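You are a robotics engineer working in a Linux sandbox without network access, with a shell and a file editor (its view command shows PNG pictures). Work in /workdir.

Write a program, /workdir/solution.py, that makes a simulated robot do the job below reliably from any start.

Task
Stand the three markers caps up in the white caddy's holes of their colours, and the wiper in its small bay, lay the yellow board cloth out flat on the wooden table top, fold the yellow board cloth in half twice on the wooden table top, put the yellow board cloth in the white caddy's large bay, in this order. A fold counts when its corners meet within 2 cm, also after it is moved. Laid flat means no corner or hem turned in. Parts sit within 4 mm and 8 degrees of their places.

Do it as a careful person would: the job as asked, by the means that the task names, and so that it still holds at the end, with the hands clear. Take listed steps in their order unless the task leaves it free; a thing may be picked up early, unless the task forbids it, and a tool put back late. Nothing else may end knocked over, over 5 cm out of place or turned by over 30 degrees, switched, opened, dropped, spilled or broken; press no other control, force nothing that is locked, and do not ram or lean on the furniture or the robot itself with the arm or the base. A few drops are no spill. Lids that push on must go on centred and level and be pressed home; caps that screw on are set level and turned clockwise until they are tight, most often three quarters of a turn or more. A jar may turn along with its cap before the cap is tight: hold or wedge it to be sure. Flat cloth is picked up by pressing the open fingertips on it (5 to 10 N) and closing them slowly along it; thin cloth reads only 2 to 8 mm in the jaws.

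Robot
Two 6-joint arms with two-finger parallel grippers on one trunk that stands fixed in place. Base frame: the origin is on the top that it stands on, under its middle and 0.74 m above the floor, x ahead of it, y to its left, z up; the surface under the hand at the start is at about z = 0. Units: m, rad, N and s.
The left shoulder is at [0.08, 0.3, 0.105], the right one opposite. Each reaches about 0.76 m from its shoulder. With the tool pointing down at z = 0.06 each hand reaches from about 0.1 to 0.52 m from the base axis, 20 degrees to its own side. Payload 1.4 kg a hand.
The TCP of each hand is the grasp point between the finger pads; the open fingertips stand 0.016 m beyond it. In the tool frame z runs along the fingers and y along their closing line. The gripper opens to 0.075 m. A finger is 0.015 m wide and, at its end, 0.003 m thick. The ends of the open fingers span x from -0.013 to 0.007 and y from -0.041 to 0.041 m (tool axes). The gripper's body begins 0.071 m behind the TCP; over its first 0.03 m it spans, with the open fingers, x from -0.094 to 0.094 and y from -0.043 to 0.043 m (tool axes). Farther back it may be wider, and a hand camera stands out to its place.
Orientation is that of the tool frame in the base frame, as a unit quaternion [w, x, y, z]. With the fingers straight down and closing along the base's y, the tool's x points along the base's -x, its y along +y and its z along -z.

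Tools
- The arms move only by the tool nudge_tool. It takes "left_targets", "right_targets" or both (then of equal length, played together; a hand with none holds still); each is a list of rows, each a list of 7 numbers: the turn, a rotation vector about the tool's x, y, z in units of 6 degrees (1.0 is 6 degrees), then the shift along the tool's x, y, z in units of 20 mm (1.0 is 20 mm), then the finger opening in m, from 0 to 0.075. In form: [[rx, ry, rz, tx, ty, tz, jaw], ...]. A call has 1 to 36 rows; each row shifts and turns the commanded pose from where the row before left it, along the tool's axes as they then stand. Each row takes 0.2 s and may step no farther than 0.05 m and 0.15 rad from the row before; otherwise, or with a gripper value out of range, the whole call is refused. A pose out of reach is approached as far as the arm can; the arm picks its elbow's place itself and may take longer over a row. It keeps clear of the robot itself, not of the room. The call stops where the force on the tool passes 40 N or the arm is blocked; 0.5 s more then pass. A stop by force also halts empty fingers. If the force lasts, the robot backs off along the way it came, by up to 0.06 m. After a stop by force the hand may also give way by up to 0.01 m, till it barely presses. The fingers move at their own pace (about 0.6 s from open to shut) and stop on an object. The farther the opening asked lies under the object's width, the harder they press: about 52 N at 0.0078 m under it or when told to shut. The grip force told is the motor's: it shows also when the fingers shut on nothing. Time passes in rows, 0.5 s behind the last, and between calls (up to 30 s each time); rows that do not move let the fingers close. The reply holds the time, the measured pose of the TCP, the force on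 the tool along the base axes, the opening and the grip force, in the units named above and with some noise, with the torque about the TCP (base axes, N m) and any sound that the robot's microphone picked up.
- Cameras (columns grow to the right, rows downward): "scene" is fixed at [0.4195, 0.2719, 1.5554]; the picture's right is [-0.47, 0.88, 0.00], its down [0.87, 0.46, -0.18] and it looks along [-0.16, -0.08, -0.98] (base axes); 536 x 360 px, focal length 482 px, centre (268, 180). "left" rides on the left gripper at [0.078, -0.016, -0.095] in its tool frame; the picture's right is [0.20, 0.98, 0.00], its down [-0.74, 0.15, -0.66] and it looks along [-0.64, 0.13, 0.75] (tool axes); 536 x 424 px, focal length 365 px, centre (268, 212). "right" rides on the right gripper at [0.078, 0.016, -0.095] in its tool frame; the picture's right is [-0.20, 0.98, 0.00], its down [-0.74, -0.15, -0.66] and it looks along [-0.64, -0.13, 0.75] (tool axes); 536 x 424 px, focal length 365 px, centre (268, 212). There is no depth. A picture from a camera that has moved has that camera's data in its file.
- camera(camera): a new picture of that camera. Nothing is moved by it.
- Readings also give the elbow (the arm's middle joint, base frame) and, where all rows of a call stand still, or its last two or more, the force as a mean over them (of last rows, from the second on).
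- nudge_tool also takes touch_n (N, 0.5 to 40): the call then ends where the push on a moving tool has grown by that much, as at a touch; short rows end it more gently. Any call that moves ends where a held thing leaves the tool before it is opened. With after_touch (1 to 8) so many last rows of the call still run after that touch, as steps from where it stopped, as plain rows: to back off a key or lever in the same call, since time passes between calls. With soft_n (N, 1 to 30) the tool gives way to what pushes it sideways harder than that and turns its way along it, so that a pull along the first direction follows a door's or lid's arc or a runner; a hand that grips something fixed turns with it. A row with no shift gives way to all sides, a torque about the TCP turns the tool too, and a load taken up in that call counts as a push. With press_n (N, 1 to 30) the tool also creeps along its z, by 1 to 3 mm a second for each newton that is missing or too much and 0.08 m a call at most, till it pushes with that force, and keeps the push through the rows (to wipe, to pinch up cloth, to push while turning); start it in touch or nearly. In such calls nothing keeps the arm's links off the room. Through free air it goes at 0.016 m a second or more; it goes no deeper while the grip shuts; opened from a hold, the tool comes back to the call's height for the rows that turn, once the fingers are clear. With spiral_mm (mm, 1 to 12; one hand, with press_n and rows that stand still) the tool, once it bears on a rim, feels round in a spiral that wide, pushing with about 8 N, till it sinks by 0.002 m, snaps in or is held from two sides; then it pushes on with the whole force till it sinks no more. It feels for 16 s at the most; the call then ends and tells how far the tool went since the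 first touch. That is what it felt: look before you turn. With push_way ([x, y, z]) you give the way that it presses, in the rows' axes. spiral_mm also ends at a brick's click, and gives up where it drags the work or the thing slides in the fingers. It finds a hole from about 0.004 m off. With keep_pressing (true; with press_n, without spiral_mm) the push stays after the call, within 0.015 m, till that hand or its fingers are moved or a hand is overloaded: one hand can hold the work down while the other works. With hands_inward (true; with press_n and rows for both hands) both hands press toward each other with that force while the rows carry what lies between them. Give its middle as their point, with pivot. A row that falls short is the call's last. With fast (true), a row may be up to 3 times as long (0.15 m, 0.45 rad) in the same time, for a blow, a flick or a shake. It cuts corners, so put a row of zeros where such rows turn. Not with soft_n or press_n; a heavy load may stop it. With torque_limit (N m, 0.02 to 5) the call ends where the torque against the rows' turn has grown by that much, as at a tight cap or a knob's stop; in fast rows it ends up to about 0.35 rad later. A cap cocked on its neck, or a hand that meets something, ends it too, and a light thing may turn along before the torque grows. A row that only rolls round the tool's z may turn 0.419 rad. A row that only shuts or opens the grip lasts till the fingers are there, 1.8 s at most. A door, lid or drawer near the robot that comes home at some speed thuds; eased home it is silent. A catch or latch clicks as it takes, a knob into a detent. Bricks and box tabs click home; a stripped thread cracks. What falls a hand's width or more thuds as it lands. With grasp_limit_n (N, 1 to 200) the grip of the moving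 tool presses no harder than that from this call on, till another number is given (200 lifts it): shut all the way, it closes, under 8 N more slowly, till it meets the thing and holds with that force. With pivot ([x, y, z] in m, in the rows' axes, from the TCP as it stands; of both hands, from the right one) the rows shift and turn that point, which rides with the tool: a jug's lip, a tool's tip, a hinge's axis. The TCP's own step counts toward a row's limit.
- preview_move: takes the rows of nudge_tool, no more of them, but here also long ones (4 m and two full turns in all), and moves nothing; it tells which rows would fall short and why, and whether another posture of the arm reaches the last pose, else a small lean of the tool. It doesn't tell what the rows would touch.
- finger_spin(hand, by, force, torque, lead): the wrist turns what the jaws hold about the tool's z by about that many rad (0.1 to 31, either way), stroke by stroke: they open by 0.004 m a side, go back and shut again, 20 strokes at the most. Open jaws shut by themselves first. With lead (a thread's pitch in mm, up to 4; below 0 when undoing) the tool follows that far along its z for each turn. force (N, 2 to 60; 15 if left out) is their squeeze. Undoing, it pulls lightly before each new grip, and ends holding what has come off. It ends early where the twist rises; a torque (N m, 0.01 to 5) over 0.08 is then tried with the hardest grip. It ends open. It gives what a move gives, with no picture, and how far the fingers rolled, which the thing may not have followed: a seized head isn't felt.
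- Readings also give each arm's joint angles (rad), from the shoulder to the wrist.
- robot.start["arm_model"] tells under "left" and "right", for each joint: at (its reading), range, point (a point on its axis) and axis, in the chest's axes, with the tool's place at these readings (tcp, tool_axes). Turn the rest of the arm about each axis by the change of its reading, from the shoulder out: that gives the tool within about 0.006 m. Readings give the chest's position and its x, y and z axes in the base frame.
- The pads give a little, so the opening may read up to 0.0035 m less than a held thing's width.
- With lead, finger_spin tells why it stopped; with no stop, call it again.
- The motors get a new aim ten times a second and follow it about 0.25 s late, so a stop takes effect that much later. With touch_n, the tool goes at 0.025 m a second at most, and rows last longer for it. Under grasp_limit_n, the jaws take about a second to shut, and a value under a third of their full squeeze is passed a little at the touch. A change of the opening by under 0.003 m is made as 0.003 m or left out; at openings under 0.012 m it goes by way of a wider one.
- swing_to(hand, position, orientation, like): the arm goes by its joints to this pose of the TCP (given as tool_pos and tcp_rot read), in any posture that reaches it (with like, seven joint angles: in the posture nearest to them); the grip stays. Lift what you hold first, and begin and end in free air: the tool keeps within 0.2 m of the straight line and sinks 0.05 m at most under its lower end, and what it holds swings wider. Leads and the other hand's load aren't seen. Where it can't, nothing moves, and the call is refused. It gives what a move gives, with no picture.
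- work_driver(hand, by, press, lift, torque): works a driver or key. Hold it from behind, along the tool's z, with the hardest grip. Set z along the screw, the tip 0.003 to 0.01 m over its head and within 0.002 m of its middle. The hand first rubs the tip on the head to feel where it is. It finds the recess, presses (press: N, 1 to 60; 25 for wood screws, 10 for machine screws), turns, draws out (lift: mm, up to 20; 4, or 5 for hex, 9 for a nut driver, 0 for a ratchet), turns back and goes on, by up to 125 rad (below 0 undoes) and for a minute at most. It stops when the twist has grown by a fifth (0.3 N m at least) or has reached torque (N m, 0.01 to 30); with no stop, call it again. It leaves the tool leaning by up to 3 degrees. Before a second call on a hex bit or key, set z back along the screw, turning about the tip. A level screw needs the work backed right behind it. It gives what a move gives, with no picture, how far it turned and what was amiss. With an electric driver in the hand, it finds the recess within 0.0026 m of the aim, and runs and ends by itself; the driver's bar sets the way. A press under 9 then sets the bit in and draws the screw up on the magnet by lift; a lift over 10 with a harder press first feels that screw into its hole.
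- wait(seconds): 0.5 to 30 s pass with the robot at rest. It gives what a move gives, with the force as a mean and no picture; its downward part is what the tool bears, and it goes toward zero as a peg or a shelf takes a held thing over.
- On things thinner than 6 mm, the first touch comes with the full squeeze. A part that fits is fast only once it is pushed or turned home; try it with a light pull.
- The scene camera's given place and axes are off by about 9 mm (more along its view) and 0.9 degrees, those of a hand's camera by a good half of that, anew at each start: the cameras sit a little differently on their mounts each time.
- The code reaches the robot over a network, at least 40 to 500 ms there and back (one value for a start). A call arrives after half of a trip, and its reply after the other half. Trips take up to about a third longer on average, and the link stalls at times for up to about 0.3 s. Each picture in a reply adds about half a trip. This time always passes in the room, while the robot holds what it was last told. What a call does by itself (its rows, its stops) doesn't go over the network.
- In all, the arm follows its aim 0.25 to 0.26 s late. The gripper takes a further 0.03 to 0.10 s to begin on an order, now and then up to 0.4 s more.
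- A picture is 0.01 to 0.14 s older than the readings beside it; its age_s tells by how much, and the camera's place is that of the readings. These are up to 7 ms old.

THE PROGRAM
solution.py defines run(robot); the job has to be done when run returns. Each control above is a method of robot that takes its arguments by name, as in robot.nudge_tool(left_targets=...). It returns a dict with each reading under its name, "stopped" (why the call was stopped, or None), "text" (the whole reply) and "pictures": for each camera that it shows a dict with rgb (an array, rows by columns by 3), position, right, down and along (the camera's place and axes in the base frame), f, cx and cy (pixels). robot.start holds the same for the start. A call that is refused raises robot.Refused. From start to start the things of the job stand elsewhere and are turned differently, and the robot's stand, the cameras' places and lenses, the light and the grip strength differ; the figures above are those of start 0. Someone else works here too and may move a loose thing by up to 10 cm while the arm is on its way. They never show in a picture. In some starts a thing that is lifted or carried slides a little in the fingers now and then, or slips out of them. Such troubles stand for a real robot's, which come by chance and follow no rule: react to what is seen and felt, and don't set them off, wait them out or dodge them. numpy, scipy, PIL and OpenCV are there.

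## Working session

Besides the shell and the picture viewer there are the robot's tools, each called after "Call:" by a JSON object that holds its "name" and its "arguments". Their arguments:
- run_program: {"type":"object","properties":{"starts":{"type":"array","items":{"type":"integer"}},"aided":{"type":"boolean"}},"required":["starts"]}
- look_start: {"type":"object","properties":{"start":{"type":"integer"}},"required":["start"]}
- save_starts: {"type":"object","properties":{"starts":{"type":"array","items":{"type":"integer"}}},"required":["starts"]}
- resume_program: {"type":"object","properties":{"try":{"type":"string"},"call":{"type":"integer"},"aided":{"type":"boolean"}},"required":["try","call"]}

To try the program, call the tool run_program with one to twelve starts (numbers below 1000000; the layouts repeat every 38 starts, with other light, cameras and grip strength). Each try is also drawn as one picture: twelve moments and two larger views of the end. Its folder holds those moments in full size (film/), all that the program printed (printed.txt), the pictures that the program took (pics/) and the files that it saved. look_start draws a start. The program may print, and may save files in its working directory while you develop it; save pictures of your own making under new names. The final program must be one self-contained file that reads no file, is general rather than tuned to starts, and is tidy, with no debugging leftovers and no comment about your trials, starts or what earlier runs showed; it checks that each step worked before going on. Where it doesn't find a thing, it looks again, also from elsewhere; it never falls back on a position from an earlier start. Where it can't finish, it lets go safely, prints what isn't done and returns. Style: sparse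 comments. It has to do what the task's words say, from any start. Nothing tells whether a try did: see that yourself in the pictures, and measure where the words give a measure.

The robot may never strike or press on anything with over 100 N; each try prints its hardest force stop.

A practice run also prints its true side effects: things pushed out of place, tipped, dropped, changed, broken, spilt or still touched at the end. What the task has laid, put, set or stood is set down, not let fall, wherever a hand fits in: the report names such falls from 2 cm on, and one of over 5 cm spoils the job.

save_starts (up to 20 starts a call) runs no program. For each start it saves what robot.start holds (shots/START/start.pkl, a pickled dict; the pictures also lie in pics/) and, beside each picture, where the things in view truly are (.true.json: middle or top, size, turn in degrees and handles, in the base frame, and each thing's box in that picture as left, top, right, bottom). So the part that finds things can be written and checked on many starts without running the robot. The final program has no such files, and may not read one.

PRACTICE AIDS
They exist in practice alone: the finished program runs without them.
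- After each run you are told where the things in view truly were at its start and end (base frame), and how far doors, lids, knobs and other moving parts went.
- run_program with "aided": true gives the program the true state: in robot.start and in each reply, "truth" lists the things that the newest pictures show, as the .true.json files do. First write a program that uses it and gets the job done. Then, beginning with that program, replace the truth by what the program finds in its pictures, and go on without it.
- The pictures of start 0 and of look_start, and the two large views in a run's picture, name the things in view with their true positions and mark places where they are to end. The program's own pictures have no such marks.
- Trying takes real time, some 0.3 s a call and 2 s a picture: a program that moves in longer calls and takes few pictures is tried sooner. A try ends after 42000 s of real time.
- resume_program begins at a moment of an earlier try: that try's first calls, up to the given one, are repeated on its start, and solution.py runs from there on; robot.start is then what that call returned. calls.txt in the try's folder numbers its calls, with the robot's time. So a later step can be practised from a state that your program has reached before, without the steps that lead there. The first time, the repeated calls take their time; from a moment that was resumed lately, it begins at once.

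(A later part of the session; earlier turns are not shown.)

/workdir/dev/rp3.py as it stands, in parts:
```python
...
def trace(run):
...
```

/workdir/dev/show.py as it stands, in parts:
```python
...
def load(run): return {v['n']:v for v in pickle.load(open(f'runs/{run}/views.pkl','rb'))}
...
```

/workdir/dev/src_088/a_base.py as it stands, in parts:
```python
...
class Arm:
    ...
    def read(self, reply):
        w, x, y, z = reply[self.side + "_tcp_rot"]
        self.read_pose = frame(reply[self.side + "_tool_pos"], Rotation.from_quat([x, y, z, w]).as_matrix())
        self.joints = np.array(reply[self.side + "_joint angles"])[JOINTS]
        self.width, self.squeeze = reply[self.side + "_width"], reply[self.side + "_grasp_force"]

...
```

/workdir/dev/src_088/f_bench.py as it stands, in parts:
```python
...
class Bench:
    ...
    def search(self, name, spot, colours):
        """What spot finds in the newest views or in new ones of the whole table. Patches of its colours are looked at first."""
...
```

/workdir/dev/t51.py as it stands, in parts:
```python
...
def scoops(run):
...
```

```bash
cd /workdir && python3 - <<'EOF'
import glob,re,numpy as np,pickle
from collections import defaultdict
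rows=[]
for f in sorted(glob.glob('runs/0[678]*/log.txt')):
    if f[5:8] not in('060','061','062','075','080','084','087'): continue
    L=open(f).read().splitlines(); prev={}
    for i,l in enumerate(L):
        if l.startswith('=='): prev={}
        if l.startswith('SCOOP'):
            d=eval(l[6:]); d['run']=f[5:-8]; d['try']=prev[d['arm']]=prev.get(d['arm'],0)+1
            for k in range(i,0,-1):
                m=re.search(r'%s\d+ \[\s*([-\d.]+)\s+([-\d.]+)\s+([-\d.]+)\s*\]'%d['arm'],L[k])
                if m and 'press_n' in L[k]: d['x'],d['y']=float(m[1]),float(m[2]); break
            if 'x' in d: rows.append(d)
pickle.dump(rows,open('/tmp/scoops.pkl','wb'))
G=defaultdict(list)
for d in rows:
    if d['kind'] in('spread','fold_once') and d['try']==1: G[d['run'][:3],d['arm'],'far' if d['x']>330 else 'near',d['depth'],d['gap'],d['tilt']].append(d)
for k,v in sorted(G.items(),key=lambda kv:(kv[0][1:3],kv[0][0])):
    if len(v)<5: continue
    w=np.array([d['w'] for d in v]); print(k,len(v),'miss %.2f weak %.2f single %.2f double %.2f'%((w<.15).mean(),((w>=.15)&(w<1.15)).mean(),((w>=1.15)&(w<2.3)).mean(),(w>=2.3).mean()),'gap %.1f±%.1f tilt %.1f z %.1f'%(np.median([d['true_gap'] for d in v]),np.std([d['true_gap'] for d in v]),np.median([d['true_tilt'] for d in v]),np.median([d['z'] for d in v])))
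print()
for arm in 'lr':
  for far in (0,1):
    v=[d for d in rows if d['kind'] in('spread','fold_once') and d['arm']==arm and (d['x']>330)==far and d['run'][:3]>='075' and d['try']==1]
    e=np.array([d['depth']+d['gap']-d['true_gap'] for d in v]); w=np.array([d['w'] for d in v])
    print(arm,far,[ '%d-%d: %d m%.2f w%.2f'%(a,b,m.sum(),(w[m]<.15).mean(),((w[m]>=.15)&(w[m]<1.15)).mean()) for a,b in zip((0,13,15,16,17,19,21),(13,15,16,17,19,21,30)) for m in [(e>=a)&(e<b)] if m.sum()])
EOF
```

```text
('060', 'l', 'far', 21, 8, 2.8) 48 miss 0.02 weak 0.04 single 0.92 double 0.02 gap 8.1±1.0 tilt 2.7 z 0.5
('061', 'l', 'far', 21, 8, 2.8) 16 miss 0.12 weak 0.00 single 0.81 double 0.06 gap 7.9±1.3 tilt 2.9 z 0.4
('062', 'l', 'far', 21, 8, 2.8) 40 miss 0.05 weak 0.03 single 0.93 double 0.00 gap 8.2±1.3 tilt 2.7 z 0.6
('075', 'l', 'far', 21, 8, 2.8) 48 miss 0.06 weak 0.06 single 0.88 double 0.00 gap 8.0±1.2 tilt 2.7 z 0.2
('080', 'l', 'far', 21, 8, 2.8) 136 miss 0.02 weak 0.01 single 0.97 double 0.00 gap 8.2±1.0 tilt 2.7 z 1.0
('084', 'l', 'far', 16, 9, 2.8) 113 miss 0.11 weak 0.12 single 0.78 double 0.00 gap 9.1±1.1 tilt 2.7 z 0.6
('087', 'l', 'far', 16, 9, 2.8) 106 miss 0.21 weak 0.16 single 0.62 double 0.01 gap 9.3±1.1 tilt 2.6 z 0.5
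('060', 'l', 'near', 21, 8, 2.8) 7 miss 0.00 weak 0.00 single 0.71 double 0.29 gap 9.7±1.0 tilt 2.7 z 3.7
('060', 'l', 'near', 16, 7, 2.8) 8 miss 0.00 weak 0.00 single 0.88 double 0.12 gap 8.1±0.9 tilt 2.6 z 3.1
('061', 'l', 'near', 21, 8, 2.8) 5 miss 0.00 weak 0.00 single 0.40 double 0.60 gap 9.7±1.0 tilt 2.9 z 3.6
('061', 'l', 'near', 16, 9, 2.8) 11 miss 0.00 weak 0.09 single 0.91 double 0.00 gap 10.0±0.9 tilt 2.8 z 3.4
('062', 'l', 'near', 21, 8, 2.8) 23 miss 0.04 weak 0.04 single 0.78 double 0.13 gap 8.6±1.7 tilt 2.8 z 3.7
('062', 'l', 'near', 16, 9, 2.8) 23 miss 0.09 weak 0.17 single 0.74 double 0.00 gap 9.6±0.7 tilt 2.7 z 3.7
('075', 'l', 'near', 21, 8, 2.8) 20 miss 0.35 weak 0.00 single 0.60 double 0.05 gap 8.4±3.9 tilt 2.7 z 3.9
('075', 'l', 'near', 16, 9, 2.8) 24 miss 0.12 weak 0.08 single 0.79 double 0.00 gap 9.4±0.8 tilt 2.6 z 3.5
('080', 'l', 'near', 21, 8, 2.8) 38 miss 0.03 weak 0.03 single 0.76 double 0.18 gap 8.6±1.0 tilt 2.7 z 3.0
('080', 'l', 'near', 16, 9, 2.8) 27 miss 0.19 weak 0.07 single 0.74 double 0.00 gap 9.7±0.8 tilt 2.7 z 3.0
('084', 'l', 'near', 16, 9, 2.8) 89 miss 0.11 weak 0.10 single 0.75 double 0.03 gap 9.7±1.2 tilt 2.7 z 3.5
('087', 'l', 'near', 16, 9, 2.8) 66 miss 0.15 weak 0.11 single 0.74 double 0.00 gap 9.7±1.0 tilt 2.7 z 3.3
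('060', 'r', 'far', 21, 8, 2.8) 48 miss 0.25 weak 0.10 single 0.62 double 0.02 gap 9.4±2.1 tilt 2.5 z 0.5
('061', 'r', 'far', 21, 8, 2.8) 16 miss 0.38 weak 0.00 single 0.62 double 0.00 gap 8.8±1.6 tilt 2.5 z -0.2
('062', 'r', 'far', 21, 8, 2.8) 40 miss 0.20 weak 0.12 single 0.68 double 0.00 gap 8.7±1.7 tilt 2.6 z -0.1
('075', 'r', 'far', 21, 8, 2.8) 48 miss 0.12 weak 0.08 single 0.75 double 0.04 gap 8.7±2.0 tilt 2.6 z 0.4
('080', 'r', 'far', 21, 8, 2.8) 134 miss 0.10 weak 0.05 single 0.84 double 0.01 gap 9.0±1.7 tilt 2.5 z -0.3
('084', 'r', 'far', 16, 9, 2.8) 114 miss 0.39 weak 0.15 single 0.46 double 0.00 gap 9.6±1.9 tilt 2.6 z -0.1
('087', 'r', 'far', 16, 9, 2.8) 106 miss 0.35 weak 0.16 single 0.49 double 0.00 gap 9.9±2.6 tilt 2.5 z 0.3
('060', 'r', 'near', 21, 8, 2.8) 7 miss 0.14 weak 0.00 single 0.71 double 0.14 gap 8.2±0.8 tilt 2.8 z 2.6
('060', 'r', 'near', 16, 7, 2.8) 8 miss 0.00 weak 0.00 single 1.00 double 0.00 gap 7.7±0.7 tilt 2.9 z 1.0
('061', 'r', 'near', 21, 8, 2.8) 5 miss 0.00 weak 0.00 single 0.80 double 0.20 gap 7.8±1.2 tilt 3.1 z 2.8
('061', 'r', 'near', 16, 9, 2.8) 11 miss 0.00 weak 0.09 single 0.91 double 0.00 gap 9.1±1.1 tilt 2.8 z 1.7
('062', 'r', 'near', 21, 8, 2.8) 23 miss 0.04 weak 0.00 single 0.61 double 0.35 gap 8.3±1.8 tilt 2.9 z 3.3
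('062', 'r', 'near', 16, 9, 2.8) 23 miss 0.09 weak 0.04 single 0.87 double 0.00 gap 9.6±0.7 tilt 2.7 z 2.4
('075', 'r', 'near', 21, 8, 2.8) 20 miss 0.20 weak 0.00 single 0.60 double 0.20 gap 8.2±1.1 tilt 3.0 z 2.9
('075', 'r', 'near', 16, 9, 2.8) 24 miss 0.08 weak 0.12 single 0.79 double 0.00 gap 9.8±0.6 tilt 2.8 z 1.9
('080', 'r', 'near', 21, 8, 2.8) 40 miss 0.05 weak 0.00 single 0.75 double 0.20 gap 8.4±1.3 tilt 2.8 z 2.4
('080', 'r', 'near', 16, 9, 2.8) 27 miss 0.04 weak 0.11 single 0.85 double 0.00 gap 9.4±1.0 tilt 2.7 z 1.8
('084', 'r', 'near', 16, 9, 2.8) 88 miss 0.10 weak 0.10 single 0.76 double 0.03 gap 9.4±1.2 tilt 2.8 z 2.0
('087', 'r', 'near', 16, 9, 2.8) 66 miss 0.03 weak 0.14 single 0.82 double 0.02 gap 9.6±1.0 tilt 2.8 z 2.2

l 0 ['0-13: 3 m1.00 w0.00', '13-15: 67 m0.19 w0.04', '15-16: 83 m0.07 w0.14', '16-17: 45 m0.16 w0.11', '17-19: 14 m0.07 w0.00', '19-21: 37 m0.08 w0.03', '21-30: 15 m0.20 w0.00']
l 1 ['0-13: 2 m0.50 w0.50', '13-15: 42 m0.12 w0.24', '15-16: 79 m0.15 w0.14', '16-17: 66 m0.20 w0.08', '17-19: 33 m0.09 w0.09', '19-21: 95 m0.03 w0.04', '21-30: 86 m0.03 w0.00']
r 0 ['0-13: 2 m0.00 w0.00', '13-15: 59 m0.05 w0.24', '15-16: 91 m0.05 w0.11', '16-17: 38 m0.05 w0.00', '17-19: 15 m0.20 w0.00', '19-21: 37 m0.11 w0.00', '21-30: 23 m0.13 w0.00']
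r 1 ['0-13: 19 m0.63 w0.11', '13-15: 73 m0.45 w0.21', '15-16: 52 m0.33 w0.17', '16-17: 48 m0.29 w0.08', '17-19: 62 m0.19 w0.13', '19-21: 96 m0.10 w0.07', '21-30: 52 m0.04 w0.00']
```

```bash
cd /workdir && cat > dev/rp6.py <<'EOF'
import pickle,numpy as np
from collections import Counter
def mm(x): return (np.array(x)*1000).round().astype(int).tolist()
tot=Counter()
for run in (142,143,145,146,148,150,151,153):
    T=pickle.load(open(f'/workdir/runs/088_start{run}/trace.pkl','rb'))
    for k,t in enumerate(T[1:],1):
        q=t['quad']
        if q and T[k-1].get('act')=='' and T[k-1]['quad']['share']>.9 and q['share']>.9:
            why=[]
            if np.abs(q['lengths']-.292).max()>.012: why.append('len')
            if q['dents'].max()>.011: why.append('dent')
            if q['blunts'].max()>.0105: why.append('blunt')
            if np.degrees(q['skews']).max()>3.5: why.append('skew')
            if q['corners'][:,0].min()<.169: why.append('near')
            nxt=T[k+1] if k+1<len(T) else {}
            res=('F '+('ok' if nxt.get('act','').startswith('CcCCC') else 'bad') if nxt['quad']['share']<.55 else 'F?') if t['act']=='CcCcCc' else t['act'][:5]
            print(run,k,'%.2f'%q['share'],mm(q['lengths']),mm(q['dents']),mm(q['blunts']),np.degrees(q['skews']).max().round(1),mm(q['corners'][:2,0]),*why,'->',res); tot[' '.join(why)]+=1
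print(tot)
EOF
python3 dev/rp6.py
```

```text
142 4 0.98 [279, 292, 287, 296] [6, 3, 5, 9] [5, 3, 6, 2] 2.1 [144, 204] len near -> Cc
142 6 0.97 [294, 262, 283, 292] [27, 3, 3, 5] [4, 10, 2, 2] 8.6 [179, 203] len dent skew -> Ccc
142 8 0.99 [286, 288, 291, 300] [5, 5, 10, 4] [4, 0, 5, 3] 2.9 [157, 189] near -> Cc
142 10 0.97 [290, 268, 290, 290] [24, 5, 4, 7] [5, 4, 4, 3] 6.4 [182, 197] len dent skew -> Ccccc
142 12 0.97 [284, 282, 292, 298] [8, 4, 9, 3] [4, 4, 0, 4] 4.3 [195, 190] skew -> CcC
142 14 0.99 [286, 290, 290, 301] [5, 5, 10, 4] [4, 1, 3, 3] 3.3 [163, 187] near -> Chhh
142 45 0.97 [285, 273, 288, 291] [13, 5, 9, 5] [2, 12, 3, 14] 4.5 [139, 186] len dent blunt skew near -> Cc
142 47 0.97 [286, 289, 284, 293] [5, 5, 7, 5] [11, 4, 8, 2] 2.0 [167, 187] blunt near -> Cc
142 50 0.97 [288, 269, 287, 292] [19, 5, 4, 5] [4, 12, 1, 8] 5.5 [182, 192] len dent blunt skew -> Cccc
142 52 0.98 [287, 287, 287, 293] [5, 6, 9, 5] [10, 3, 3, 1] 1.6 [170, 188] -> F ok
142 58 0.97 [294, 294, 287, 292] [6, 5, 2, 4] [3, 10, 3, 2] 1.9 [176, 180] -> Cc
142 60 0.94 [243, 293, 292, 296] [3, 5, 4, 19] [4, 6, 7, 1] 7.6 [185, 210] len dent skew -> Cc
142 68 0.97 [285, 291, 290, 294] [2, 2, 3, 2] [1, 5, 3, 1] 1.4 [184, 185] -> F bad
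142 75 0.97 [289, 291, 286, 285] [4, 3, 9, 4] [7, 3, 2, 4] 1.5 [176, 183] -> F bad
142 80 0.97 [288, 292, 290, 290] [2, 3, 4, 4] [4, 2, 3, 6] 0.7 [187, 184] -> F bad
142 100 0.97 [286, 264, 291, 294] [22, 5, 4, 2] [2, 11, 4, 4] 8.2 [180, 198] len dent blunt skew -> Ccc
142 102 0.96 [289, 286, 282, 298] [4, 7, 8, 3] [2, 1, 11, 3] 4.7 [175, 186] blunt skew -> Cc
142 104 0.98 [290, 285, 285, 299] [2, 6, 10, 3] [3, 1, 12, 3] 4.7 [165, 186] blunt skew near -> Cc
142 106 0.97 [289, 285, 287, 300] [4, 5, 12, 3] [3, 3, 13, 3] 4.9 [171, 189] dent blunt skew -> Cc
142 111 0.97 [284, 290, 287, 289] [4, 3, 5, 6] [6, 1, 2, 1] 1.4 [155, 191] near -> Cc
142 114 0.97 [287, 294, 285, 288] [5, 2, 6, 4] [5, 1, 3, 5] 1.8 [176, 185] -> Cc
142 117 0.98 [289, 293, 285, 293] [4, 2, 2, 4] [3, 4, 2, 6] 1.3 [161, 189] near -> Cc
142 119 0.97 [285, 290, 286, 289] [2, 3, 6, 4] [5, 2, 2, 6] 1.8 [164, 187] near -> Ccc
142 121 0.98 [284, 291, 287, 290] [3, 3, 4, 6] [3, 7, 1, 4] 0.7 [154, 189] near -> Chhhh
142 125 0.97 [284, 295, 286, 290] [3, 3, 3, 4] [5, 1, 4, 4] 1.8 [166, 187] near -> Ccc
142 127 0.96 [270, 297, 290, 289] [6, 5, 3, 5] [12, 3, 2, 4] 3.5 [172, 193] len blunt -> Cc
142 129 0.97 [287, 295, 287, 290] [3, 4, 5, 4] [1, 2, 3, 6] 0.7 [180, 182] -> F bad
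142 134 0.97 [289, 300, 287, 285] [3, 3, 9, 6] [1, 1, 14, 4] 1.9 [182, 181] blunt -> Cc
142 136 0.98 [289, 294, 288, 295] [5, 4, 3, 2] [4, 4, 3, 1] 1.4 [177, 184] -> F ok
143 12 0.99 [289, 288, 295, 278] [14, 4, 6, 8] [14, 3, 5, 4] 4.6 [199, 189] len dent blunt skew -> Ccc
143 14 0.99 [286, 278, 291, 290] [13, 7, 6, 5] [5, 8, 4, 11] 4.6 [183, 187] len dent blunt skew -> Ccc
143 16 0.98 [287, 287, 291, 279] [15, 3, 9, 8] [16, 3, 4, 5] 4.8 [186, 195] len dent blunt skew -> Ccc
143 26 0.97 [287, 288, 288, 277] [16, 5, 4, 7] [16, 2, 9, 2] 4.5 [197, 188] len dent blunt skew -> Ccc
143 33 0.96 [280, 282, 290, 298] [5, 4, 9, 6] [5, 4, 0, 1] 3.5 [184, 202] skew -> F ok
145 5 1.00 [297, 290, 287, 290] [3, 2, 8, 4] [6, 1, 0, 3] 1.8 [194, 195] -> Cc
145 7 0.99 [297, 292, 289, 292] [2, 1, 5, 3] [3, 3, 1, 3] 1.2 [180, 184] -> F ok
145 18 0.98 [298, 260, 293, 289] [25, 4, 7, 9] [3, 15, 3, 6] 6.8 [192, 204] len dent blunt skew -> Cc
145 20 0.97 [285, 269, 289, 278] [13, 6, 16, 11] [16, 2, 17, 2] 7.9 [184, 196] len dent blunt skew -> Cc
145 22 0.98 [295, 260, 290, 290] [23, 5, 8, 6] [4, 14, 5, 10] 7.1 [189, 207] len dent blunt skew -> Cc
145 24 0.97 [290, 263, 287, 296] [6, 6, 25, 5] [3, 1, 11, 3] 8.1 [186, 196] len dent blunt skew -> Cc
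145 26 0.98 [288, 281, 277, 292] [4, 12, 15, 8] [7, 2, 13, 5] 7.1 [184, 190] len dent blunt skew -> Cc
145 28 0.99 [287, 280, 277, 293] [2, 14, 14, 7] [9, 2, 15, 3] 7.3 [179, 192] len dent blunt skew -> Chhh
145 32 0.98 [295, 286, 292, 267] [24, 5, 8, 7] [17, 4, 2, 3] 6.9 [206, 192] len dent blunt skew -> Cc
145 34 0.99 [297, 288, 287, 274] [3, 3, 17, 6] [3, 6, 1, 17] 4.0 [196, 195] len dent blunt skew -> CcC
145 36 0.99 [295, 290, 288, 275] [3, 3, 18, 5] [2, 3, 1, 16] 4.0 [194, 192] len dent blunt skew -> Cc
145 38 0.98 [294, 289, 288, 276] [3, 3, 17, 7] [6, 4, 2, 16] 2.8 [187, 197] len dent blunt -> Cc
145 40 0.99 [298, 290, 288, 276] [2, 2, 17, 6] [3, 4, 1, 17] 3.9 [183, 195] len dent blunt skew -> Cc
145 42 0.99 [295, 289, 292, 280] [3, 3, 14, 4] [1, 5, 1, 16] 1.8 [184, 197] len dent blunt -> Cc
145 44 1.00 [300, 290, 288, 276] [3, 3, 16, 6] [4, 2, 1, 16] 4.5 [178, 181] len dent blunt skew -> F bad
145 51 0.98 [266, 289, 289, 291] [2, 25, 9, 3] [4, 15, 4, 3] 5.2 [181, 191] len dent blunt skew -> Ccc
145 53 0.97 [259, 299, 280, 298] [4, 9, 5, 26] [3, 1, 15, 5] 6.6 [200, 211] len dent blunt skew -> Cc
145 55 0.98 [266, 287, 291, 292] [5, 9, 9, 22] [12, 2, 18, 3] 7.4 [209, 212] len dent blunt skew -> Cc
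145 61 0.97 [288, 269, 290, 273] [17, 10, 14, 9] [14, 11, 15, 4] 4.4 [183, 181] len dent blunt skew -> Cc
145 63 0.98 [271, 284, 288, 294] [3, 15, 11, 3] [3, 10, 2, 5] 5.0 [181, 197] len dent skew -> Cc
145 65 0.98 [288, 284, 282, 289] [3, 6, 8, 5] [12, 8, 11, 0] 3.0 [179, 188] blunt -> F bad
145 70 0.99 [292, 272, 292, 298] [15, 3, 7, 4] [9, 14, 6, 2] 4.3 [168, 206] len dent blunt skew near -> Cc
145 72 1.00 [295, 285, 288, 296] [2, 3, 9, 4] [3, 2, 7, 7] 4.2 [173, 199] skew -> Cc
145 74 1.00 [297, 285, 290, 297] [3, 3, 9, 2] [3, 2, 7, 6] 3.6 [175, 197] skew -> Cc
145 76 0.98 [291, 270, 293, 291] [14, 7, 6, 3] [3, 4, 6, 2] 3.9 [186, 196] len dent skew -> Ccc
145 78 0.99 [297, 281, 287, 291] [2, 5, 14, 2] [3, 2, 4, 8] 4.5 [187, 201] dent skew -> Cc
145 80 0.99 [284, 282, 286, 276] [17, 6, 11, 12] [19, 2, 3, 6] 6.3 [192, 197] len dent blunt skew -> Chhh
145 89 0.99 [292, 281, 288, 292] [3, 3, 12, 5] [4, 3, 4, 1] 4.5 [178, 196] dent skew -> F bad
145 98 0.99 [296, 291, 289, 291] [2, 3, 5, 2] [4, 1, 6, 2] 1.7 [179, 194] -> Cc
145 100 0.99 [298, 289, 295, 290] [2, 3, 6, 3] [4, 2, 8, 3] 1.3 [172, 183] -> F ok
146 4 1.00 [295, 294, 294, 296] [2, 3, 4, 3] [2, 1, 1, 3] 0.4 [173, 188] -> F bad
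146 8 0.99 [291, 292, 293, 267] [24, 4, 4, 4] [10, 1, 5, 1] 6.1 [183, 158] len dent skew near -> Ccc
146 10 0.99 [292, 281, 288, 283] [4, 7, 15, 7] [2, 10, 6, 19] 4.2 [200, 171] dent blunt skew -> Cc
146 12 1.00 [296, 287, 292, 293] [3, 2, 6, 4] [1, 3, 6, 8] 1.4 [186, 185] -> Cc
146 15 0.99 [295, 288, 294, 272] [19, 3, 4, 6] [15, 4, 3, 3] 4.1 [196, 188] len dent blunt skew -> CcCcC
146 18 0.98 [292, 285, 291, 272] [18, 3, 7, 7] [13, 3, 3, 3] 5.6 [186, 197] len dent blunt skew -> Cc
146 20 0.99 [297, 275, 291, 291] [13, 3, 6, 5] [6, 15, 6, 9] 5.0 [183, 198] len dent blunt skew -> Ccc
146 22 0.99 [296, 280, 295, 271] [21, 3, 13, 5] [13, 5, 6, 2] 5.5 [190, 198] len dent blunt skew -> Chhh
146 36 0.98 [295, 283, 292, 291] [5, 4, 8, 5] [10, 1, 2, 3] 2.1 [185, 191] -> F bad
146 44 0.99 [294, 281, 292, 298] [8, 4, 4, 1] [1, 5, 6, 1] 2.6 [180, 191] -> F ok
146 51 0.99 [293, 287, 284, 297] [4, 6, 6, 6] [6, 3, 2, 2] 3.4 [167, 195] near -> Cc
146 53 1.00 [297, 290, 283, 296] [2, 6, 6, 5] [4, 2, 5, 2] 3.1 [165, 181] near -> Cc
146 55 0.99 [295, 279, 296, 293] [9, 7, 3, 2] [3, 11, 2, 8] 3.6 [185, 190] len blunt skew -> Ccccc
146 57 0.98 [297, 281, 292, 294] [9, 6, 6, 5] [4, 11, 4, 10] 2.7 [181, 191] blunt -> F ok
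148 6 0.98 [293, 292, 287, 290] [2, 3, 6, 4] [3, 2, 4, 3] 1.5 [187, 188] -> F bad
148 14 0.96 [288, 285, 294, 288] [4, 5, 6, 4] [5, 6, 4, 4] 2.0 [172, 195] -> F bad
148 19 0.98 [292, 289, 286, 293] [3, 3, 6, 6] [3, 2, 2, 5] 1.1 [199, 185] -> F ok
148 28 0.99 [283, 289, 292, 293] [2, 3, 8, 8] [12, 1, 3, 4] 2.1 [190, 190] blunt -> Cc
148 30 0.93 [259, 280, 292, 298] [7, 13, 3, 3] [2, 6, 4, 4] 8.9 [160, 211] len dent skew near -> Ccc
148 32 0.98 [278, 290, 290, 296] [2, 4, 7, 15] [13, 3, 11, 3] 5.4 [186, 188] len dent blunt skew -> Cc
148 34 0.94 [260, 283, 289, 299] [6, 12, 4, 5] [3, 7, 6, 5] 7.9 [185, 205] len dent skew -> Cc
148 36 0.98 [278, 290, 287, 292] [3, 3, 7, 14] [14, 3, 9, 2] 3.6 [185, 190] len dent blunt skew -> CcCC
148 41 0.99 [295, 288, 290, 293] [4, 3, 5, 4] [2, 2, 2, 2] 1.5 [185, 192] -> F ok
150 6 0.98 [292, 295, 293, 295] [3, 4, 4, 3] [1, 3, 4, 2] 1.0 [183, 181] -> Cc
150 10 0.98 [289, 294, 289, 296] [5, 2, 6, 3] [2, 1, 4, 1] 1.3 [174, 181] -> F ok
151 9 0.98 [292, 288, 289, 288] [3, 3, 10, 6] [2, 5, 2, 3] 0.6 [191, 195] -> Cc
151 11 0.99 [294, 282, 287, 294] [3, 3, 8, 7] [2, 3, 4, 2] 2.0 [177, 182] -> F ok
151 34 1.00 [294, 294, 292, 296] [3, 2, 4, 3] [4, 4, 10, 1] 1.0 [191, 188] -> Cc
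151 36 1.00 [297, 296, 292, 295] [4, 3, 5, 2] [2, 7, 9, 1] 1.0 [177, 172] -> F bad
151 41 0.99 [292, 284, 290, 292] [4, 4, 13, 4] [3, 6, 6, 1] 2.3 [182, 198] dent -> Cc
151 43 0.95 [261, 281, 292, 295] [7, 9, 9, 3] [3, 6, 2, 1] 6.9 [193, 217] len skew -> Cc
151 55 0.96 [268, 281, 286, 288] [4, 12, 13, 6] [2, 5, 3, 4] 4.1 [182, 198] len dent skew -> Cc
151 57 0.98 [286, 298, 284, 289] [3, 5, 3, 9] [11, 3, 8, 1] 4.1 [175, 189] blunt skew -> F bad
151 62 0.95 [253, 288, 288, 291] [5, 21, 4, 6] [7, 4, 4, 3] 7.6 [208, 206] len dent skew -> Cc
151 69 0.98 [292, 293, 293, 292] [4, 4, 7, 2] [3, 3, 9, 2] 1.3 [181, 185] -> F ok
153 4 1.01 [299, 289, 296, 298] [2, 2, 4, 2] [3, 2, 3, 1] 1.3 [188, 190] -> F bad
153 17 1.00 [294, 287, 294, 294] [4, 4, 4, 5] [3, 7, 6, 4] 2.3 [194, 182] -> Cc
153 19 1.00 [296, 293, 293, 291] [3, 4, 4, 5] [3, 6, 4, 7] 2.1 [173, 168] near -> F bad
153 28 0.99 [292, 296, 296, 279] [15, 5, 8, 7] [12, 3, 4, 4] 5.8 [196, 186] len dent blunt skew -> Cc
153 30 0.99 [294, 296, 295, 280] [16, 5, 8, 7] [15, 3, 3, 1] 5.2 [193, 187] len dent blunt skew -> Cc
153 32 0.99 [295, 296, 295, 276] [19, 4, 8, 6] [9, 3, 2, 3] 5.6 [189, 185] len dent skew -> Cccc
153 34 1.00 [295, 285, 295, 291] [8, 3, 6, 2] [3, 13, 0, 10] 2.8 [180, 198] blunt -> Ccccc
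153 37 0.99 [281, 296, 293, 290] [4, 8, 6, 3] [3, 2, 4, 10] 3.0 [185, 179] -> F bad
153 44 1.00 [298, 291, 295, 291] [3, 3, 5, 2] [1, 5, 2, 9] 1.0 [186, 187] -> F ok
Counter({'': 31, 'len dent blunt skew': 30, 'near': 10, 'len dent skew': 9, 'blunt': 5, 'skew': 4, 'len dent blunt skew near': 2, 'blunt skew': 2, 'dent blunt skew': 2, 'len dent blunt': 2, 'dent skew': 2, 'len dent skew near': 2, 'len near': 1, 'blunt near': 1, 'blunt skew near': 1, 'len blunt': 1, 'len blunt skew': 1, 'dent': 1, 'len skew': 1})
```

```bash
cd /workdir && ls dev dev/src && wc -l dev/src/*
```

```text
dev:
allpics.sh
build.sh
cal3.pkl
closeups.pkl
cn.sh
cu.py
cu_075.pkl
cv.py
dbg.py
dbgc.py
dry.py
dry2.py
dryrun.sh
e1.py
e2.py
e3.py
e4.py
e5.py
ed.py
edge.py
exp_air.py
exp_all.py
exp_c1.py
exp_c10.py
exp_c11.py
exp_c12.py
exp_c13.py
exp_c2.py
exp_c3.py
exp_c4.py
exp_c5.py
exp_c6.py
exp_c7.py
exp_c8.py
exp_c9.py
exp_c9_carry.py
exp_cal.py
exp_d1.py
exp_d2.py
exp_f1.py
exp_grasp.py
exp_p.py
exp_parts.py
exp_r.py
exp_r1.py
exp_s1.py
exp_s2.py
exp_s3.py
exp_s4.py
exp_s5.py
exp_s6.py
exp_s7.py
exp_s8.py
exp_s9.py
exp_t3.py
exp_tmp.py
exp_w.py
exp_w1.py
exp_w2.py
exp_w3.py
geo1.py
geo2.py
geo3.py
hooks.py
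k1.py
kin.py
last.sh
lastn.sh
lg.sh
lib.py
mock.py
mock2.py
mont.py
multi.py
old
ov.py
pics.py
pl.py
pl2.py
pl3.py
poses.pkl
poses2.pkl
queue.txt
rects.pkl
rp.py
rp2.py
rp3.py
rp4.py
rp5.py
rp6.py
sc.py
sheet.py
show.py
solution_088.py
src
src_084
src_087
src_088
sum.py
t1.py
t10.py
t11.py
t12.py
t13.py
t14.py
t15.py
t16.py
t17.py
t18.py
t19.py
t2.py
t20.py
t21.py
t22.py
t3.py
t30.py
t31.py
t32.py
t33.py
t34.py
t35.py
t4.py
t40.py
t41.py
t42.py
t43.py
t44.py
t45.py
t46.py
t47.py
t48.py
t49.py
t5.py
t50.py
t51.py
t52.py
t53.py
t54.py
t55.py
t56.py
t57.py
t58.py
t59.py
t6.py
t60.py
t61.py
t62.py
t63.py
t64.py
t65.py
t66.py
t67.py
t68.py
t69.py
t7.py
t70.py
t71.py
t72.py
t73.py
t74.py
t75.py
t76.py
t77.py
t78.py
t79.py
t8.py
t80.py
t81.py
t82.py
t83.py
t84.py
t85.py
t86.py
t87.py
t88.py
t89.py
t9.py
t90.py
t91.py
t92.py
t93.py
tops.py
unused.py
var_stow.py

dev/src:
a_base.py
b_motion.py
c_vision.py
d_things.py
e_calibration.py
f_bench.py
g_parts.py
h_outline.py
i_hands.py
j_cloth.py
k_main.py
   232 dev/src/a_base.py
   172 dev/src/b_motion.py
   231 dev/src/c_vision.py
   233 dev/src/d_things.py
    67 dev/src/e_calibration.py
   106 dev/src/f_bench.py
   259 dev/src/g_parts.py
   145 dev/src/h_outline.py
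   420 dev/src/i_hands.py
   291 dev/src/j_cloth.py
    19 dev/src/k_main.py
  2175 total
```

Call:
{"name": "save_starts", "arguments": {"starts": [153]}}

```text
shots/153: start.pkl, pics/000_scene.true.json, pics/000_right.true.json, pics/000_left.true.json
```

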